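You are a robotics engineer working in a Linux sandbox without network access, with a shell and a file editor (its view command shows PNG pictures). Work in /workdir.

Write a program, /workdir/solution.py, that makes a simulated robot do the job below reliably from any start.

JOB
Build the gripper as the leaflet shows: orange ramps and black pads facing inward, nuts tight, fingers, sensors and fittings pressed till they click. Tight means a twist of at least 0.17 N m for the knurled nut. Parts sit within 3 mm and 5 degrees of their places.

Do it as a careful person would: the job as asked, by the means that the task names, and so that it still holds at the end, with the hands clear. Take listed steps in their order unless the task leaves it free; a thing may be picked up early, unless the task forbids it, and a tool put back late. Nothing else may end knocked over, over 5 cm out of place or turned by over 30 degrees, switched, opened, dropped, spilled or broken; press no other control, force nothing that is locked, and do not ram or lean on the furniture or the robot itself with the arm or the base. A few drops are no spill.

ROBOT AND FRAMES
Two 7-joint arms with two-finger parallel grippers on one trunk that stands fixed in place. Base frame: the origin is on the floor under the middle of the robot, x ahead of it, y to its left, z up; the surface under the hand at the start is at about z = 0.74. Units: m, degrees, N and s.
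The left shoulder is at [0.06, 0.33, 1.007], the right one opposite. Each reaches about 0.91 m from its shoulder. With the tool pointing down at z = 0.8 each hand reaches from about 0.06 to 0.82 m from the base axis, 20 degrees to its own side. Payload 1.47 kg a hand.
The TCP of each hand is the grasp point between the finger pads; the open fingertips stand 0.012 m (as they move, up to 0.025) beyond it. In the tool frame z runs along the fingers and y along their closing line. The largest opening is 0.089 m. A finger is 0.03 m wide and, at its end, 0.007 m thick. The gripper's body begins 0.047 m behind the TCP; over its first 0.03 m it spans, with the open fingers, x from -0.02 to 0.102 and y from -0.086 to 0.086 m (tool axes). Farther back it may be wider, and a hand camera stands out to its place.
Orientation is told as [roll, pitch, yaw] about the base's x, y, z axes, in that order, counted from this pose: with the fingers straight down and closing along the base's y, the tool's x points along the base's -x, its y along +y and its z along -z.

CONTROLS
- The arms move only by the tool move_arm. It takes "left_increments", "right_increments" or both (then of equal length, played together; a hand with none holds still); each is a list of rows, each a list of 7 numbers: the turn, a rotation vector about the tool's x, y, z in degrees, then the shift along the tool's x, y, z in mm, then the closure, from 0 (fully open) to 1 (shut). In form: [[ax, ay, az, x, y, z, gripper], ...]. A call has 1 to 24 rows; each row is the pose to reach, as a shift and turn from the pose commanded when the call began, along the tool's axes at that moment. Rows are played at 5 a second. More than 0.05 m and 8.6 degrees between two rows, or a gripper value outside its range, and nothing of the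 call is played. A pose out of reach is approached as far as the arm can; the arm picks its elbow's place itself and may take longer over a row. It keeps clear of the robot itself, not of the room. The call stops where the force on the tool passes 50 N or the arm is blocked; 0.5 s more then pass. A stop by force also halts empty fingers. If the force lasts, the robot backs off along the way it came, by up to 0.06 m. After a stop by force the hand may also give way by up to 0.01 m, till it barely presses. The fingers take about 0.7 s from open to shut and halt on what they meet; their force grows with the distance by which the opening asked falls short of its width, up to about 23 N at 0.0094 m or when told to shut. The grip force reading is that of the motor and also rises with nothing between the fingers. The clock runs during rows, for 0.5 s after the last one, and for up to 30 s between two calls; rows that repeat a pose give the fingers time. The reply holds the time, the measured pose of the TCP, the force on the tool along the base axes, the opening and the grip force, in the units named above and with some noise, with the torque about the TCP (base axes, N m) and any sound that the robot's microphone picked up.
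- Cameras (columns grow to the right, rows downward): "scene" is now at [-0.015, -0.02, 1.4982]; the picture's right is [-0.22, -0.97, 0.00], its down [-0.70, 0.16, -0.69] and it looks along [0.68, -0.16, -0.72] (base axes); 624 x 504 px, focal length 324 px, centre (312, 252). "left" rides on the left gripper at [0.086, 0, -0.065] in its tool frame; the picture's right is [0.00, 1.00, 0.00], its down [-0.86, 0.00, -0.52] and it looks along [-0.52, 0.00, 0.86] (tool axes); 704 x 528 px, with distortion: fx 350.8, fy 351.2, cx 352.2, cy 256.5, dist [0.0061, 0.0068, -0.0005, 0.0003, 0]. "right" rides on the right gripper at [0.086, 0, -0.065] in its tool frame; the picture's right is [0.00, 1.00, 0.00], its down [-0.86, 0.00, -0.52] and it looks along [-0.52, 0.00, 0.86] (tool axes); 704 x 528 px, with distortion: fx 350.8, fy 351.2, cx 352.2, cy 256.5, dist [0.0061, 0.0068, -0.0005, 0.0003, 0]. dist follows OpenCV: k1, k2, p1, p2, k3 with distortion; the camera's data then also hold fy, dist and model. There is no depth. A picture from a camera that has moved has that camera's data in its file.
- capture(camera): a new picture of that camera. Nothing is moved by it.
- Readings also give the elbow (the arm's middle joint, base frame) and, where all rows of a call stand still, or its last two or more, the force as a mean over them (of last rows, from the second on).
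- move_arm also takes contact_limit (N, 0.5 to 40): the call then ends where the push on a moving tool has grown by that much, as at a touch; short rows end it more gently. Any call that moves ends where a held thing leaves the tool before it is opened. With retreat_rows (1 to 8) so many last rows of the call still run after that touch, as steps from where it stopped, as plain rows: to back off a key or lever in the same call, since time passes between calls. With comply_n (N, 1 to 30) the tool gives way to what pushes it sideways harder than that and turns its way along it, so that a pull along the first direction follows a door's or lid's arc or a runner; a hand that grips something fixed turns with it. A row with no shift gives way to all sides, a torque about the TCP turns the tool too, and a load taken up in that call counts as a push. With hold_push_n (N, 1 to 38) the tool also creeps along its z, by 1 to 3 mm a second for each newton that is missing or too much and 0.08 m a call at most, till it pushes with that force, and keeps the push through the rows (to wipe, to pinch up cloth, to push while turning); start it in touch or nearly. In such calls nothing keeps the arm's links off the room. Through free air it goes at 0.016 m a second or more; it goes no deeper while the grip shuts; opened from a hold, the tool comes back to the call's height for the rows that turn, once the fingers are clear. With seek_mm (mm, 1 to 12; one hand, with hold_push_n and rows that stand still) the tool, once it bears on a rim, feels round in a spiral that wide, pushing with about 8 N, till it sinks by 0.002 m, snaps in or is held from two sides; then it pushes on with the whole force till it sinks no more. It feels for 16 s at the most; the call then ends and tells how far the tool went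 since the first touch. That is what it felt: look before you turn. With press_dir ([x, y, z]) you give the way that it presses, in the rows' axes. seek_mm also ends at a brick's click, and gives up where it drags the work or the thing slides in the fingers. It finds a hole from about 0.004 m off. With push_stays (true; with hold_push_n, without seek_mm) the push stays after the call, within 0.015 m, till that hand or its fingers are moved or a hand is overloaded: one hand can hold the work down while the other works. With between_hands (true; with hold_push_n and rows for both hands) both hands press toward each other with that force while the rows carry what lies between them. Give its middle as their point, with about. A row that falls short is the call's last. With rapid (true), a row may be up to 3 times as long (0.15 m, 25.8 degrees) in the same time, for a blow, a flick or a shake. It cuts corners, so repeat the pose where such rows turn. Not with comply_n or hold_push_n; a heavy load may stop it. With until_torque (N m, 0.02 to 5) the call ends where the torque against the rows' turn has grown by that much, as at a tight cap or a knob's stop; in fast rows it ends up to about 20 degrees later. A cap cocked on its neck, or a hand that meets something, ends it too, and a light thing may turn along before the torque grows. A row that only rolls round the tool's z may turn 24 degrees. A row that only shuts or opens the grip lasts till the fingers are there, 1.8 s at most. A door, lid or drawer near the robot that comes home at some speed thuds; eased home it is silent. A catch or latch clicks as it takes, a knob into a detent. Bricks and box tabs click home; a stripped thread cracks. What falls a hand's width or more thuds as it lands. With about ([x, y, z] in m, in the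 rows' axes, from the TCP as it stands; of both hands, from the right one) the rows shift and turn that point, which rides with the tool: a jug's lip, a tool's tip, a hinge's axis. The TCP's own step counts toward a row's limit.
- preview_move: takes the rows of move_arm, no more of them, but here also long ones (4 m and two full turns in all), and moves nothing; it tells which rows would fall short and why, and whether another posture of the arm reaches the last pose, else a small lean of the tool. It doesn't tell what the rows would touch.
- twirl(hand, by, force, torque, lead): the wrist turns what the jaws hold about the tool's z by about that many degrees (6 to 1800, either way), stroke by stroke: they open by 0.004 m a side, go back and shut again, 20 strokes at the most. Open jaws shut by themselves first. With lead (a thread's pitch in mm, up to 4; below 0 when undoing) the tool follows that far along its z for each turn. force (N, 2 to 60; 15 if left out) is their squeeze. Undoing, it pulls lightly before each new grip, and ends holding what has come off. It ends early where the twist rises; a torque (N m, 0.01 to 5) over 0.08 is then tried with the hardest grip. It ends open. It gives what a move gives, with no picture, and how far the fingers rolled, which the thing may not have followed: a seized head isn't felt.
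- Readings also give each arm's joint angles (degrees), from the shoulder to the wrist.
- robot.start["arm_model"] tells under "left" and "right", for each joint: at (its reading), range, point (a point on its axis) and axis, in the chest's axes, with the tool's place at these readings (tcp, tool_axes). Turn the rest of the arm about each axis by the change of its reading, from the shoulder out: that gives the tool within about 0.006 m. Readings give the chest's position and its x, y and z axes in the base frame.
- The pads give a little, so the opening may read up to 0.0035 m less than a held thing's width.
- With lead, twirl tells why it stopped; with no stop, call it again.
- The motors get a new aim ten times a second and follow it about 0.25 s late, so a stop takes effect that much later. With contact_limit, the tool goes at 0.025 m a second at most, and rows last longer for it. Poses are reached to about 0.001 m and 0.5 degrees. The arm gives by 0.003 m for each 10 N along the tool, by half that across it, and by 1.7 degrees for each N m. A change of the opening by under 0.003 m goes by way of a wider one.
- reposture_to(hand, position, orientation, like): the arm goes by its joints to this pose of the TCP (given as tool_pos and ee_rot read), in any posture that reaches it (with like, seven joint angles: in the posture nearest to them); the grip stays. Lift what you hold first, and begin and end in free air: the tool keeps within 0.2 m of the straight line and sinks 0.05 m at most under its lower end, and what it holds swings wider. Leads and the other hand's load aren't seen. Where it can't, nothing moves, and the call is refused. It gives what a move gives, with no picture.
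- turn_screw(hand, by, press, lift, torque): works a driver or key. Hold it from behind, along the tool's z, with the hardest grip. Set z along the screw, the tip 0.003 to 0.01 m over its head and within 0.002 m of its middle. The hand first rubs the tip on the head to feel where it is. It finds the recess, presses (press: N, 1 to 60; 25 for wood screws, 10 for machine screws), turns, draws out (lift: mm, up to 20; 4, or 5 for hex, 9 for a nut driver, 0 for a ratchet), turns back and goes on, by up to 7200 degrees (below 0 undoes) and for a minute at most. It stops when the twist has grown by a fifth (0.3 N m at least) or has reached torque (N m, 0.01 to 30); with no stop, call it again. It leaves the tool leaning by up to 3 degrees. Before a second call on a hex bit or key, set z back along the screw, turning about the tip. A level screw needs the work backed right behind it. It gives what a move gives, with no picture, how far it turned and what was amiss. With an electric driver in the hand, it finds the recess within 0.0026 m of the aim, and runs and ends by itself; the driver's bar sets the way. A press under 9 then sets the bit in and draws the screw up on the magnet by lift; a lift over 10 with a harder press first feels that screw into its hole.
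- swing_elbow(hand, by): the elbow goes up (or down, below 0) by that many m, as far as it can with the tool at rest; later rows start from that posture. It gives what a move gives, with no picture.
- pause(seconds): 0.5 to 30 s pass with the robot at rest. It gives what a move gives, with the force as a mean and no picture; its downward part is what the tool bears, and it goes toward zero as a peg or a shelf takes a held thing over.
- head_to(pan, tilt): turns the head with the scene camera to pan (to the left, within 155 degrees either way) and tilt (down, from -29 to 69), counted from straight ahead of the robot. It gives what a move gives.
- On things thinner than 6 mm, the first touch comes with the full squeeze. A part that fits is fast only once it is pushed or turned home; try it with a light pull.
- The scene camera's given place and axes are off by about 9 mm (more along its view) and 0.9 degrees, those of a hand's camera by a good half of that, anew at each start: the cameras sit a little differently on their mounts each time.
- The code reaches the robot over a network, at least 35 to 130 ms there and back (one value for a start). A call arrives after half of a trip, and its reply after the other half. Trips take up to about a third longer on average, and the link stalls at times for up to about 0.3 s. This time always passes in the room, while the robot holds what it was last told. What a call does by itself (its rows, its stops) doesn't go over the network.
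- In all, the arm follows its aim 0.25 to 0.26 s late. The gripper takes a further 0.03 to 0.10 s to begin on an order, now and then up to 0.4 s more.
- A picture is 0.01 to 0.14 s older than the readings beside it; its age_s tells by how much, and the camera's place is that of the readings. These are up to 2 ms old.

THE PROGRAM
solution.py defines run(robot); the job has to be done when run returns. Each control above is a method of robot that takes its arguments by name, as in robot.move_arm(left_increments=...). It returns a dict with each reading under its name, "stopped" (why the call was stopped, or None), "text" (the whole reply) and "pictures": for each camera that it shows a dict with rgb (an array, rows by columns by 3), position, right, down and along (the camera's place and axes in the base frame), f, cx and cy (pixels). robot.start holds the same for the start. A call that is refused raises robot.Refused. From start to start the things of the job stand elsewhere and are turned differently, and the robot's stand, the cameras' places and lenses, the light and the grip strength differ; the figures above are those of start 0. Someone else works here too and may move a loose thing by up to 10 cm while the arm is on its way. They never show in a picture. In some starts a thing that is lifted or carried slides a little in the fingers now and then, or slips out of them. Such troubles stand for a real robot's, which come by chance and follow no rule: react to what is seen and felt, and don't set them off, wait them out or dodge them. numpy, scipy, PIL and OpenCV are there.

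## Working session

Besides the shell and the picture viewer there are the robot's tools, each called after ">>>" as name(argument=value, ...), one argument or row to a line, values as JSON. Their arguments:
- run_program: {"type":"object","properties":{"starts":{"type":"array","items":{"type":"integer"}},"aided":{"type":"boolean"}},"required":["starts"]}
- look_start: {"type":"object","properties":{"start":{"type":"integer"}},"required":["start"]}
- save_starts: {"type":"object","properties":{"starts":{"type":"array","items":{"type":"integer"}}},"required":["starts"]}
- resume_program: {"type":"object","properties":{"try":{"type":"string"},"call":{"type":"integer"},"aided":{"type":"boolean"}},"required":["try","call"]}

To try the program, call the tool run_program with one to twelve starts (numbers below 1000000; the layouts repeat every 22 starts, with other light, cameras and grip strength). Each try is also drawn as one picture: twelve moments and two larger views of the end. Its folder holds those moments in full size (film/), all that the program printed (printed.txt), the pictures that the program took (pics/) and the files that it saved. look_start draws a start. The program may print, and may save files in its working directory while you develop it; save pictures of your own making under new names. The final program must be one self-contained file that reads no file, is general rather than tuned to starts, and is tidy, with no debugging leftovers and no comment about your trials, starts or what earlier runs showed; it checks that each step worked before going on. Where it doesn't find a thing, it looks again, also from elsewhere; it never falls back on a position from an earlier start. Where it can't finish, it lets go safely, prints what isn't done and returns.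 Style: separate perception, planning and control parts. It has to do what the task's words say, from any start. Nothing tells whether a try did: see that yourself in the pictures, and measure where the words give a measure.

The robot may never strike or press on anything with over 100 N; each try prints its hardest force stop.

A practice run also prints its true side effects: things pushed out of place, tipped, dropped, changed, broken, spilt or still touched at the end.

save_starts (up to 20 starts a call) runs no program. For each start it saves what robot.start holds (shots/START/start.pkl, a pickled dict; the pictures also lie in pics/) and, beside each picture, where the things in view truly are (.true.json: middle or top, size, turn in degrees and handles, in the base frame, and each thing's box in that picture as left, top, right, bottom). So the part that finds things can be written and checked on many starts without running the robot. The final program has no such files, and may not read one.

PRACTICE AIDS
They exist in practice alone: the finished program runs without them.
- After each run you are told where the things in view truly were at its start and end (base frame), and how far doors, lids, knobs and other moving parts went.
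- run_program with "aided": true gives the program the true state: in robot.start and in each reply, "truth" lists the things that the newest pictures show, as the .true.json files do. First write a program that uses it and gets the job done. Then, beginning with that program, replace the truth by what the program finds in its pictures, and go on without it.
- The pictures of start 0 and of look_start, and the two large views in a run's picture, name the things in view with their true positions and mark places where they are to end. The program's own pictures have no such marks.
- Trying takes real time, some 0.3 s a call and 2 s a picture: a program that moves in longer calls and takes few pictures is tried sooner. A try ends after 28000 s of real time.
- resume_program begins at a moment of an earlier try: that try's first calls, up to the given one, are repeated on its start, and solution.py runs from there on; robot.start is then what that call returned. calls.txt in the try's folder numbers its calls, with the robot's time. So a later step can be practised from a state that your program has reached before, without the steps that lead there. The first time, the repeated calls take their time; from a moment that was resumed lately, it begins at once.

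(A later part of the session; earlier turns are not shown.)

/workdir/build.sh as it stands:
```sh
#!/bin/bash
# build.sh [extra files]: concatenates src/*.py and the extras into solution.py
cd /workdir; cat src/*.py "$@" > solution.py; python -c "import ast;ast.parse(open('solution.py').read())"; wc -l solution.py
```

```bash
cd /workdir && sleep 200; cat /tmp/a.txt; ps aux | grep -v grep | grep strays; cat dev/strays.py dev/strayplan.py dev/lying.py dev/plan.py dev/det.py
```

```text
12 ('033_start5', 257, 8) [(array([-31.9,  -1.8,  53.2]), 174.0, 72)]
     tumbled blue fitting n56 [-30.  -5.  55.] -> 0.87 [-32.  -2.  54.] [ 0.39 -0.87  0.3 ] 9s
   missing [] got [('blue fitting', array([0.2, 0.1, 0.3]), 73)] 27s
13 ('033_start5', 285, 8) [(array([-31.9,  -1.8,  53.2]), 174.0, 72)]
     tumbled blue fitting n55 [-30.  -5.  55.] -> 0.87 [-32.  -2.  54.] [ 0.39 -0.87  0.31] 9s
   missing [] got [('blue fitting', array([ 0.3, -0. ,  0.3]), 72)] 24s
2 ('032_start7', 53, 1) [(array([-23. ,  48.2,  63.5]), -20.0, 82)]
     tumbled jaw n57 [-25.  40.  70.] -> 0.83 [-23.  48.  64.] [0.27 0.96 0.13] 31s
   missing [] got [('jaw', array([ 0.4, -0.4,  0.2]), 83)] 75s
3 ('032_start7', 137, 2) [(array([ -1. , -29.8,  74.5]), -119.0, 25)]
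     tumbled jaw n57 [ -0. -35.  70.] -> 0.93 [ -2. -30.  74.] [-0.23  0.35  0.91] 32s
   missing [] got [('jaw', array([-0.6, -0.5, -0. ]), 25)] 75s
4 ('032_start4', 127, 6) [(array([-3. , 61.3, 81.7]), 72.0, 0)]
     tumbled nut n57 [-5. 60. 85.] -> 0.89 [-3. 61. 82.] [-0.   -0.01  1.  ] 10s
   missing [] got [('nut', array([-0.4,  0. ,  0.4]), 0)] 35s
exec(open('/workdir/dev/lib.py').read())
import time
CASES=[('032_start0',85,1),('032_start5',59,2),('032_start7',53,1),('032_start7',137,2),('032_start4',127,6),('032_start15',146,5),('032_start21',121,8),('032_start21',298,13),('032_start0',51,0),('032_start4',80,3),('032_start15',108,4),('033_start5',229,8),('033_start5',257,8),('033_start5',285,8),('033_start5',313,8),('033_start0',70,1)]
def load_case(i):
    run,last,filled=CASES[i]
    views,mounts,body=load_log(f'/workdir/runs/{run}/log.pkl',range(last-27,last+1));vs=[v for v in views if v]
    b=Bench(body,filled=filled);seat=SEATS[filled];tr=[]
    for v in vs:
        for t in v.truth or []:
            if NAMES.get(t['name']) is seat.kind:
                c=np.array(t['centre'])*1000
                if not any(np.linalg.norm(c-o)<2 for o,_ in tr): tr.append((c,t))
    tr=[(c,t) for c,t in tr if c[2]>body[2,3]+40 and all(np.linalg.norm(c-carry(body@s.pose,s.kind.shape.middle))>3 for s in SEATS[:filled])]
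    return vs,b,tr
if __name__=='__main__':
    rows=[];_t=tumbled
    def tumbled(ev,kind,clump,*a):
        t=time.time();r=_t(ev,kind,clump,*a);middle=clump.mean(0)
        print(f'     tumbled {kind.name} n{len(clump)} {(middle-b.body[:3,3]).round()} -> {r[0]:.2f}',r[1] and (r[1].middle-b.body[:3,3]).round(),r[1] and r[1].pose[:3,2],f'{time.time()-t:.0f}s');return r
    for i in map(int,sys.argv[1:]) if len(sys.argv)>1 else range(len(CASES)):
        vs,b,tr=load_case(i);print(i,CASES[i],[((c-b.body[:3,3]).round(1),t['yaw'],t['tilt']) for c,t in tr])
        t=time.time();b.map(vs,thorough=True)
        got=[p for p in b.loose if tr and np.linalg.norm(p.middle-tr[0][0])<25]
        print('   missing',[k.name for k in b.missing],'got',[(p.kind.name,(p.middle-tr[0][0]).round(1),round(angle_between(p.pose[:3,2],Z))) for p in got],f'{time.time()-t:.0f}s',flush=True)
        c=tr[0][0]
        for v in nearest_views(vs,c,6)[::2]:
            p=v.project(c)[0];h=(100 if SEATS[b.filled].kind is BAR else 40)*350/np.linalg.norm(v.eye-c);rows.append(cv2.resize(draw(v,[g.thing for g in got],260,(p[0]-h,p[1]-h,p[0]+h,p[1]+h)),(260,260)))
    cv2.imwrite(os.environ.get('OUT','/tmp/show.png'),grid(rows,6))
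exec(open('/workdir/dev/plan.py').read().split('def simulate')[0])
def load_stray(i):
    B,filled,parts,g,lf,cl=pickle.load(open(f'/workdir/dev/stray_{i}.pkl','rb'))
    G=Ground.__new__(Ground);vars(G).update(g);G.leaflets=[Shape([Solid(p)],outlined=[]) for p in lf]
    return Bench(B,G,cl,[Part(KINDS[k],p) for k,p in parts],filled)
if __name__=='__main__':
  for i in map(int,sys.argv[1:]):
    b=load_stray(i);P=Planner(b,REACHES);seat=SEATS[b.filled];part=max(b.loose,key=lambda p:p.middle[2]);print(i,seat.name,(part.middle-b.body[:3,3]).round(),'gap',round(Space.on(b,part).gap(*part.thing),1))
    for k in range(6):
        t=time.time();m=P.next_move(seat)
        print('   ',m and tell(m,b),m and m.seat and m.seat.name,f'{time.time()-t:.0f}s',flush=True)
        if m is None or m.seat: break
        m.part.pose=settled(m.part.kind,m.goal,b.ground.z)
# every kind in every rest, thrown at random places near the body
exec(open('/workdir/dev/plan.py').read().split('def simulate')[0])
rng=np.random.default_rng(int(sys.argv[1]))
for seat in [SEATS[i] for i in (0,2,4,5,7,9,11,13)]:
  for r,rest in enumerate(seat.kind.rests):
    if r==0 or seat.kind is BAR or (len(sys.argv)>2 and sys.argv[2] not in seat.kind.name): continue
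    SCENE=int(rng.choice(sorted(int(f.split('_')[-1][:-4]) for f in glob.glob('/workdir/dev/scene_*.pkl'))));b=load_bench(SCENE)
    b.filled=SEATS.index(seat);keep=[]
    for s in SEATS[b.filled+1:]:
        p=[p for p in b.loose if p.kind is s.kind and p not in keep];keep+=p[:1]
    b.loose=keep;sp=Space.on(b)
    while True:
        pose=frame(b.body[:3,3]+(rng.uniform(-150,90),rng.uniform(-170,170),0),turn(Z,rng.uniform(0,360)))@rest
        if sp.gap(seat.kind.shape,pose)>1 and b.ground.holds(carry(pose,seat.kind.shape.points),10).all(): break
    part=Part(seat.kind,pose);b.loose.append(part);P=Planner(b,REACHES);t=time.time();out=[]
    for i in range(7):
        m=P.next_move(seat)
        if m is None: out.append('NO MOVE');break
        out.append('seat' if m.seat else f"{'' if m.part is part else m.part.kind.name} lean{angle_between(m.grasp[:3,2],-Z):.0f}/{angle_between(m.release[:3,2],-Z):.0f}+{m.opening-m.grip.width:.0f} up{m.goal[2,2]:.1f}")
        if m.seat: break
        m.part.pose=settled(m.part.kind,m.goal,b.ground.z)
    if out[-1]!='seat': b.loose[-1]=Part(seat.kind,pose) if b.loose[-1] is part else None;pickle.dump((SCENE,SEATS.index(seat),pose),open(f'/tmp/ly_{sys.argv[1]}_{SEATS.index(seat)}_{r}.pkl','wb'))
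    print(seat.kind.name,r,SCENE,b.body[:2,3].round(),(carry(pose,seat.kind.shape.middle)-b.body[:3,3]).round(),f'{time.time()-t:.0f}s',' | '.join(out),flush=True)
import time
exec(open('/workdir/dev/lib.py').read())
def tell(m,b):
    y,l=yaw_and_lean(m.grasp[:3,:3]);g=m.goal@m.grip.tool
    return f"u{inverse(m.grip.tool)[0,3]:.0f} gap{Space.on(b,m.part).gap(hand_shape(round(m.opening)),m.grasp):.1f} {'LR'[m.reach.sign>0]} {m.part.kind.name[:6]}{(m.part.middle-b.body[:3,3])[:2].round().astype(int).tolist()} w{m.grip.width:.0f}+{m.opening-m.grip.width:.0f} lean{np.linalg.norm(l):.0f} st{m.reach.stretch(m.grasp):.0f}/{m.reach.stretch(m.arrival):.0f} roll{m.reach.roll(m.grasp):.0f}/{m.reach.roll(g):.0f} c{m.cost:.1f}"+('' if min(m.way_in[2],m.way_out[2])>.999 else f' way{m.way_in}{m.way_out}')+('' if m.seat else f' ->{(m.goal[:2,3]-b.body[:2,3]).round()} lean{angle_between(g[:3,2],-Z):.0f}')
def simulate(b,verbose=False):
    P=Planner(b,REACHES);n=0
    for seat in SEATS:
        for i in range(7):
            t=time.time();m=P.next_move(seat)
            if m is None: print('  NO MOVE',seat.name,[(p.middle-b.body[:3,3]).round() for p in b.loose if p.kind is seat.kind],f'{time.time()-t:.0f}s');b.filled+=1;break
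            sp=Space.on(b,m.part);h=[(hand_shape(round(m.grip.width)),np.eye(4)),(m.part.kind.shape,inverse(m.grip.tool))]
            r=route(m.reach,sp,h,shifted(m.grasp,HOVER*m.way_out),m.arrival)
            if verbose or time.time()-t>4 or m.opening-m.grip.width<9 or r is None or min(m.way_in[2],m.way_out[2])<.999 or m.cost>11 or m.part.kind is not seat.kind: print('  ',seat.name,':',tell(m,b),f'{time.time()-t:.0f}s','NO ROUTE' if r is None else '')
            n+=1
            if m.seat: b.loose.remove(m.part);b.filled+=1;break
            m.part.pose=settled(m.part.kind,m.goal,b.ground.z)
    return n
if __name__=='__main__':
  for n in sys.argv[1:]:
    b=load_bench(n);print(n,b.body[:2,3].round());t=time.time();print(' moves',simulate(b,os.environ.get('V')),f'{time.time()-t:.0f}s')
# det.py RUN ...: the first survey of each run, against the truth
import time
exec(open('/workdir/dev/lib.py').read())
_o=Search.offer
def offer(self,score,part,enough=SURE):
    if part is not None: part.score=score
    return _o(self,score,part,enough)
Search.offer=offer
for run in sys.argv[1:]:
    m=re.search(r'MAP (\d+) views \(to #(\d+)\)',open(f'/workdir/runs/{run}/trace.txt').read());n,last=int(m[1]),int(m[2])
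    views,mounts,body=load_log(f'/workdir/runs/{run}/log.pkl',range(last-n+1,last+1));vs=[v for v in views if v];T=true_parts(vs);t=time.time()
    b=Bench(body);b.map(vs);out=[]
    for p in b.loose:
        d=min([np.linalg.norm(p.middle-carry(P,k.shape.middle)) for k,P,_ in T if k is p.kind]+[999])
        if p.score<.78 or d>1.6: out.append(f'{p.kind.name} {p.score:.2f} d{d:.1f}')
    print(run,f'{time.time()-t:.0f}s missing',[k.name for k in b.missing],out,flush=True)
```

```bash
cd /workdir && sleep 30; tail -4 /tmp/a.txt; (python dev/lying.py 3 > /tmp/l3.txt 2>&1 &) ; (python dev/plan.py 0 1 2 > /tmp/p.txt 2>&1 &); ./build.sh; awk 'length>130 {print FILENAME": "FNR": "length}' src/*.py | wc -l;  awk 'length>120' src/*.py | wc -l; python -m pyflakes solution.py 2>&1 | head; which ruff flake8 pylint black; cat dev/lib.py
```

```text
   missing [] got [('jaw', array([-0.6, -0.5, -0. ]), 25)] 75s
4 ('032_start4', 127, 6) [(array([-3. , 61.3, 81.7]), 72.0, 0)]
     tumbled nut n57 [-5. 60. 85.] -> 0.89 [-3. 61. 82.] [-0.   -0.01  1.  ] 10s
   missing [] got [('nut', array([-0.4,  0. ,  0.4]), 0)] 35s
2322 solution.py
32
93
python3.13: No module named pyflakes
import glob,pickle,os,sys
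_src=''.join(open(f).read() for f in sorted(glob.glob('/workdir/src/*.py')))
open('/tmp/allsrc.py','w').write(_src)
exec(compile(_src,'/tmp/allsrc.py','exec'))
def draw(view,items,scale=3,box_=None,gamma=.8,pad=15):
    lines=[outline(view,s,inverse(view.pose)@p) for s,p in items]
    allp=np.vstack([l.pixels for l in lines]+[np.zeros((0,2))])
    if box_ is None:
        if not len(allp): allp=np.array([[300,200.],[400,300]])
        c=(allp.min(0)+allp.max(0))/2;h=(allp.max(0)-allp.min(0)).max()/2+pad;box_=(c[0]-h,c[1]-h,c[0]+h,c[1]+h)
    if scale>20: scale=scale/(box_[2]-box_[0])
    M=np.array([[-scale,0,scale*box_[2]],[0,-scale,scale*box_[3]]],float)
    im=cv2.warpAffine(np.ascontiguousarray(view.rgb[...,::-1]),M,(int(round((box_[2]-box_[0])*scale)),int(round((box_[3]-box_[1])*scale))),flags=cv2.INTER_CUBIC)
    im=(255*(im/255.)**gamma).astype('u1')
    for p in allp@M[:,:2].T+M[:,2]: cv2.circle(im,(int(p[0]*16),int(p[1]*16)),16,(255,0,255),-1,cv2.LINE_AA,4)
    return im
def grid(ims,n=4):
    ims=list(ims)
    while len(ims)%n: ims.append(np.zeros_like(ims[0]))
    return np.vstack([np.hstack(ims[i:i+n]) for i in range(0,len(ims),n)])
np.set_printoptions(precision=2,suppress=True,linewidth=160)
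def tool_of(r,side): return frame(1000*np.array(r[side+'_tool_pos']),Rotation.from_euler('xyz',r[side+'_ee_rot'],degrees=True).as_matrix()@DOWN)
def start_view(d,side):
    T=tool_of(d,side);p=d['pictures'][side]
    return View(p,Mount(inverse(T)@stated_pose(p)),T,d[side+'_grip_width']*1000)
def load_log(path,only=None):
    log,seats,body=pickle.load(open(path,'rb'))
    mounts=dict(left=Mount(seats[0]),right=Mount(seats[1]));views=[]
    for n,e in enumerate(log):
        if only is not None and n not in only: views.append(None);continue
        v=View({**e['pic'],'rgb':cv2.imdecode(e['pic']['rgb'],1)},mounts[e['side']],e['tool'],e['opening']);v.tag=e['tag'];v.side=e['side'];v.truth=e['truth'];views.append(v)
    return views,mounts,body
NAMES={'brass piston':PISTON,'guide bar':BAR,'sliding jaw':JAW,'spacer bush':BUSH,'gripper finger':FINGER,'knurled nut':NUT,'jaw sensor':SENSOR,'blue air fitting':BLUE_FITTING,'red air fitting':RED_FITTING}
def true_parts(views):
    th={}
    for v in views:
        for t in v.truth or []:
            if t['name'] in NAMES:
                c=np.array(t['centre'])*1000
                if not any(n==t['name'] and np.linalg.norm(c-np.array(k))<5 for n,k in th): th[(t['name'],tuple(c))]=t
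    out=[]
    for (n,c),t in th.items():
        k=NAMES[n];yaw=t['yaw']+(180 if k in(JAW,FINGER) else 90)
        R=turn(Z,yaw);out.append((k,frame(np.array(c)-R@k.shape.middle,R),t['tilt']))
        if k is not BAR: out[-1][1][2,3]=740
    return out
def dataset(path):
    views,mounts,body=load_log(path)
    B,ok=calibrate(views,find_body(views[0],740)[0]);return views,B
def load_bench(n):
    B,parts,g,lf,cl=pickle.load(open(f'/workdir/dev/scene_{n}.pkl','rb'))
    G=Ground.__new__(Ground);vars(G).update(g);G.leaflets=[leaflet_shape(p[:,0].min(),p[:,1].min()+25,p[:,1].max()-25,G.z) for p in lf]
    return Bench(B,G,cl,[Part(KINDS[k],p) for k,p in parts])
REACHES=[Reach('left',(60,330,1007)),Reach('right',(60,-330,1007))]which: no ruff in (/usr/local/sbin:/usr/local/bin:/usr/sbin:/usr/bin:/sbin:/bin)
which: no flake8 in (/usr/local/sbin:/usr/local/bin:/usr/sbin:/usr/bin:/sbin:/bin)
which: no pylint in (/usr/local/sbin:/usr/local/bin:/usr/sbin:/usr/bin:/sbin:/bin)
which: no black in (/usr/local/sbin:/usr/local/bin:/usr/sbin:/usr/bin:/sbin:/bin)
```

```bash
cd /workdir && cp -r src /tmp/src_034pre && for f in src/b*.py src/c*.py src/d*.py src/e*.py src/f*.py; do awk -v f=$(basename $f .py | cut -c1) 'length>120 {print f":"FNR": "$0}' $f; done
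```

```text
b:186:         self.mass_centre = np.average([solid.points.mean(axis=0) for solid in self.solids], 0, [solid.volume for solid in self.solids])
c:53:         marks += [circle_mark(3.65, 6, y=side * STUD_Y)] + rectangle_marks(both(7.7), side * JAW_Y + np.array(both(7.7)), 6)
c:99:         spins = range(0, 360, 360 // self.symmetry) if self.symmetry else bearing(toward) - bearing(way) + np.array([0, 180])
c:121:         """The pose with this rotation in which the part touches a table at the height of the origin, with its middle over that."""
c:143: SENSOR = Kind("sensor", sensor_shape(), 2, (Pinch(90, 14, 12, 0, 27.5, (9,)), Pinch(0, 12, 14, 0, 27.5, (9,)), endwise(28, 12)))
c:148: SOCKET_FLOORS = [Solid(solid.points - (solid.points - solid.points.mean(axis=0)) * np.r_[8 / np.ptp(solid.points, axis=0)[:2], 0.98]
c:149:                        + np.ptp(solid.points[:, 2]) / 2 * Z, "black") for solid in BODY.solids[4:] if solid.bounds[1][2] < BAR_LEVEL]
c:187:     """The pose in which a part comes to rest when it is let go on the table: it falls toward the face under its weight."""
c:190:     ups = [side * same for up in kind.ups for same in kind.spun(up, pose[2, :3]) for side in ((1, -1) if kind.reversible else (1,))]
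c:215:     knuckle = np.array([(0, -2, 61), (0, 25, 48), (0, 30, 40), (0, 15, 5)]) @ turn(X, link_angle(opening)) + (0, 35, -85)
c:216:     links = [(x, y, z) for x in both(12.5) for y, z in ((half + 1, tip - 38), (half + 16, tip - 38), (10, -50), (10, -68), *knuckle[:, 1:])]
c:219:     solids += [palm, box((25, 110), both(22), (-100, -52)), box((-57, -25), both(16), (-125, -76)), drum(50, (-290, -120))]
d:52:         inside = (columns > border) & (rows > border) & (columns < self.size[0] - 1 - border) & (rows < self.size[1] - 1 - border)
d:65:         bent = np.c_[x * radial + 2 * p1 * x * y + p2 * (r + 2 * x * x), y * radial + 2 * p2 * x * y + p1 * (r + 2 * y * y)]
d:153:             moved = [view.pixels(carry(relative(x + 0.01 * e, view), line.points)) - line.pixels for e in np.eye(len(x))]
d:177:     return np.array([cv2.distanceTransform((~edges | (np.abs(wrapped(normals - angle, 180)) > 22)).astype(np.uint8), cv2.DIST_L2, 3)
d:182:     """For each shift of the shape, the share of its edges that lie within about so many mm of like edges in the pictures."""
d:187:         pixels = np.clip(np.rint(line.pixels + (view.project(middle + shifts) - view.project(middle))[:, None]), 0, view.size - 1).astype(int)
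e:23:     picture, area = (cv2.resize(image, None, fx=1 / fine, fy=1 / fine, interpolation=cv2.INTER_AREA) for image in (picture, area))
e:51:     for (_, x, y, yaw), flip in itertools.product(sorted(guesses, reverse=True)[:3], (0, 180) if near is None else (0,)):
e:80:         return np.concatenate([(view.pixels(carry(relative(x, view), points)) - view.pixels(carry(seen, points))).ravel()
e:84:     fine = rough + fit_edges(BODY, views, lambda x, view: relative(rough + x, view), spread, reaches=(3, 2, 1.5, 1.2, 1.2))[0]
f:13: REWARDS = {colour: np.array([0] + [rewards.get(label, -0.8) for label in range(1, 9)], np.float32) for colour, rewards in {
f:59:     tints, brightness = log_colours(np.vstack([sample(view.tones, view.project(points[view.sees(points)])) for view in views]))
f:80:     return sorted((view for view in views if view.sees(point[None])[0]), key=lambda view: np.linalg.norm(view.eye - point))[:count]
f:107:         """Brings back what may lie on top of the known things: whatever differs from the uppermost surface at each pixel."""
f:108:         pieces = [(solid, pose) for shape, pose in self.known for solid in shape.solids + (SOCKET_FLOORS if shape is BODY else [])]
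f:118:                 labels[black & (seen <= DARK)] = np.where(brightness > np.median(brightness[black]) + 0.25, GREY, TABLE)[black & (seen <= DARK)]
f:122:                     labels[(cv2.dilate(area.astype(np.uint8), np.ones((4, 4), np.uint8)) > 0) & (seen <= DARK)] = UNKNOWN
f:154:         return nearest_views([view for view, labels in self.labels.items() if sample(labels, view.project(point))[0] != UNKNOWN], point)
f:183:                     view.paint(canvas, solid.points[heights > heights.max() - 1.9], relative, 2 + colours.index("white"), corner)
f:191:             moves = np.clip(np.rint(view.project(middle + shifts) - view.project(middle)).astype(int) + REACH_PX, 0, 2 * REACH_PX)
f:208:             shown = carry(pose, points[np.all([np.isinf(solid.entry(points, eye - points, -0.3)) for solid in others], axis=0)])
f:236:                 self.leaflets.append(leaflet_shape(self.grid[front, 0, 0] - CELL, foot[:, 1].min(), foot[:, 1].max(), self.z))
f:265:     step = fit_edges(kind.shape, views, lambda x, view: inverse(view.pose) @ nudged(about, x) @ rest, spread, blockers)[0]
f:276:     score = (min(evidence.match(kind, pose, views)[1][0], 1.0) + edge_support(kind.shape, pose, views, evidence.known)) / 2
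f:287:             for yaw in (range(0, 360, 15) if abs(rest[2, 2]) < 0.9 else range(0, 360 // kind.symmetry, 15) if kind.symmetry else (0,))]
f:312:     """Places in a piece of the table's grid where the pictures agree on a part's colour, with the kinds that may be there."""
f:324:                     spots.append((kinds != [BAR], -share, -area, points[0, 0] + CELL * np.array([row, column, 0]), kinds))
f:333:     """Places in the room over the table on whose colour the pictures agree as they would on such a part; the plainest first."""
f:336:     agreement = np.maximum(votes[..., MAIN_LABEL[kind]] - 0.55 * votes[..., 1:].sum(axis=-1) - 1, 0) * ground.holds(points, 15)
f:352:     return [turn(chance.normal(0, 2, 3)) @ righted(along).T @ turn(X, 90) @ turn(Y, roll) for roll in np.arange(0, 180, 0.5)]
f:370:         places = best + [nudged(place, np.r_[0, 0, 0, chance.normal(0, 60 * slack / kind.shape.radius, 3)]) for place in best * 10]
f:409:         """Finds parts that lie on top of something or lean against it, and then takes doubtful ones that the body may partly hide."""
f:459:             mount.table_tint, mount.table_brightness = table_colour([view for view in views if view.mount is mount], self.body)
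f:479:     if len(outline(view, kind.shape, relative, evidence.known).pixels) < 0.4 * len(kind.shape.edges(inverse(relative)[:3, 3])):
f:484:         return max(likeness(evidence, kind, pose, [view]), edge_support(kind.shape, pose, [view], evidence.known) - 0.05), pose
f:491:         score, pose = max((rated(shifted(guess, shifts[evidence.match(kind, guess, [view], shifts)[0].argmax()])) for guess in turned),
f:497:     """The pose of a part that stands in this seat or on its rim; None if the pictures show none. Height takes two pictures."""
f:507:     """How a part lay in the fingers when they had just closed, and the edges it showed then. They tell later if it has slid."""
f:512:         step, _, support = fit_edges(kind.shape, [view], lambda x, _: camera @ shifted(expected, x[0] * aside), (1.5,), blockers)
```

```bash
cd /workdir && for f in src/g*.py src/h*.py src/i*.py src/j*.py; do awk -v f=$(basename $f .py | cut -c1) 'length>120 {print f":"FNR": "$0}' $f; done
```

```text
g:48:         return [frame(a[:3, 3] + s * (b[:3, 3] - a[:3, 3]), attitude(yaw_a + s * (yaw_b - yaw_a), lean_a + s * (lean_b - lean_a)))
g:61:         return cls(bench.ground.z, bench.things(without) + [(leaflet, np.eye(4)) for leaflet in bench.ground.leaflets], bench.clutter)
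g:72:             gap = solid.distance(near[((near > solid.bounds[0] - gap) & (near < solid.bounds[1] + gap)).all(axis=1)]).min(initial=gap)
g:92:     """Waypoints from start to goal: straight if that is free, else over the lowest free level. None if there is none."""
g:97:         ends = [min(np.linalg.norm(pose[:2, 3] - end[:2, 3]) + gap_between(pose, end)[1] for end in (start, goal)) for pose in poses]
h:8: TOLERANCES = ((10, 4.0), (7, 2.0), (5, 0.8))  # how much wider than a part the fingers open, and the least gap round them
h:27:     way_out: np.ndarray  # the direction in which it lifts the part; None for one that stands in its seat and stays there
h:64:             yield Grip(pinch.width, frame(place, attitude(yaw)), kind.rests[0], rank * (2 if kind is BAR else 1) + abs(offset) / 20)
h:86:     Without righting it lands on the same face, or just as it lies. Else it lands upright, or on its side if that is a step toward it;
h:87:     it may then be let go still leaning, by a share of what would tip it back, and has to if a finger comes to lie under it.
h:97:     for up in np.unique(np.round([same for up in ups for same in kind.spun(up, np.cross(Z, line @ rotation))], 6), axis=0):
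h:106:     """The grips with this rotation of the tool, from the deepest that the table allows to the least that gets a hold."""
h:108:     heights, sideways = np.arange(pinch.low + 0.5, pinch.high), np.arange(-pinch.breadth / 2, pinch.breadth / 2 + 0.1, 2.0)
h:121:         covered = min(np.sum((np.abs(points[:, 0]) < 13.5) & (points[:, 2] < tip)) for points in (carry(into, f) for f in faces))
h:125:             yield Grip(width, inverse(into @ pose), landing, awkward + 4 * max(0.0, 1 - covered / (90 if pinch.breadth else 13)) ** 2)
h:138:         pitches, offsets = (range(-65, 66, 5), range(-18, 19, 3)) if righting else (range(-60, 61, 10), range(-18, 19, 6))
h:177:         standing = [part for part in parts if np.linalg.norm(part.pose[:2, 3] - place[:2, 3]) < 4 and part.pose[2, 2] > 0.96]
h:183:         """The best move that takes hold of this part as it stands in the seat; None if something is in the way there."""
h:193:         """A move that takes a part away from beside the body before the growing assembly shuts it in; None if none is due."""
h:237:         touching, wires, stretches = space.gap(shape, part.pose), carry(part.pose, shape.wires), np.linspace(5, HOVER, 9)
h:238:         away = unit((part.middle - space.points[np.linalg.norm(space.points - part.middle, axis=1).argmin()]) * (1, 1, 0))
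h:247:             return all(space.gap(shape, shifted(part.pose, far * way)) >= min(margin, touching - 0.5 + far / 12) for far in stretches)
h:254:         moves = [Move(reach, part, grip, grip.width + play, way_in, way_out, grip.cost + (10 - gap) / 3 + self.strain(reach, grasp))
h:284:                        for move in sorted((move for move in pickups if move.reach is reach), key=lambda move: move.cost)[:1]]
h:298:         cost = 3 * np.maximum(60 - room, 0) + 0.5 * np.maximum(farther - 620, 0) + 0.1 * np.linalg.norm(spots - part.middle, axis=-1)
h:308:         pickups = (pickup for righting in aims for pickup in self.carrying_pickups(part, tolerance, righting, 60)[:12:2])
h:316:             moves = [replace(pickup, goal=goal, seat=None) for goal in goals if self.has_room(space, part.kind.shape, goal)]
h:327:         return (ground.holds(points, 20) & sample(ground.bare, ground.cells(points))).all() and space.gap(shape, pose) >= 12
i:74:         shoulder = np.asarray(start["chest position"]) + start["arm_model"][side]["point"][0] @ np.asarray(start["chest axes"])
i:85:         return frame(1000 * self.reading("tool_pos"), Rotation.from_euler("xyz", self.reading("ee_rot"), degrees=True).as_matrix() @ DOWN)
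i:139:         """Moves slowly till it is there or the push has grown by the limit, and then stops pushing. Returns the way left."""
j:11: SURVEY = (((-110, -130, 0), 0, 15, 290), ((-15, 0, 54), -10, 40, 190), ((-40, -230, 0), -60, 25, 290), ((-15, 0, 54), -90, 5, 180),
j:12:           ((70, -130, 0), -170, 20, 270), ((-15, 0, 54), -180, 35, 180), ((-15, 0, 54), -270, 5, 180), ((0, -130, 0), -270, 30, 280))
j:13: SEARCH = (((-170, -60, 0), 0, 5, 260), ((-120, -280, 0), -30, 10, 260), ((130, -300, 0), -20, 30, 280), ((140, -80, 0), 0, 25, 250),
j:17: PITCH, THREAD, TORQUE = 1.0, 6.2, 0.23  # the nuts' pitch and their way on the studs in mm, and the twist to reach in N m
j:107:             inward = min(max(arm.reach.stretch(first) - 570, 0), 50) * unit((arm.reach.shoulder - first[:3, 3]) * (1, 1, 0))
j:156:                 for pose in itertools.islice(viewpoints(arm.reach, self.space(), target, mirror * heading + aside, slant, distance), 1):
j:212:         self.imprint = Imprint(arm.look(), move.part.kind, shifted(planned, error * (1, 0, 1)), self.bench.things(without=move.part))
j:240:         if rise > 0 and np.linalg.norm(arm.aim[:2, 3] - move.release[:2, 3]) < 15 and arm.feel([shifted(arm.aim, rise * Z)], 15) > 5:
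j:250:             arm.feel([shifted(move.release, min(15, self.height(arm, move)) * Z), shifted(move.release, -10 * Z)], limit)
j:294:             target = shifted(arm.aim, (level - self.height(arm, move)) * Z) if seeking else shifted(move.release, level * Z)
j:345:         print("Not done: " + ", ".join(seat.name for seat in job.open_seats) if job.open_seats else "The gripper is built.")
```

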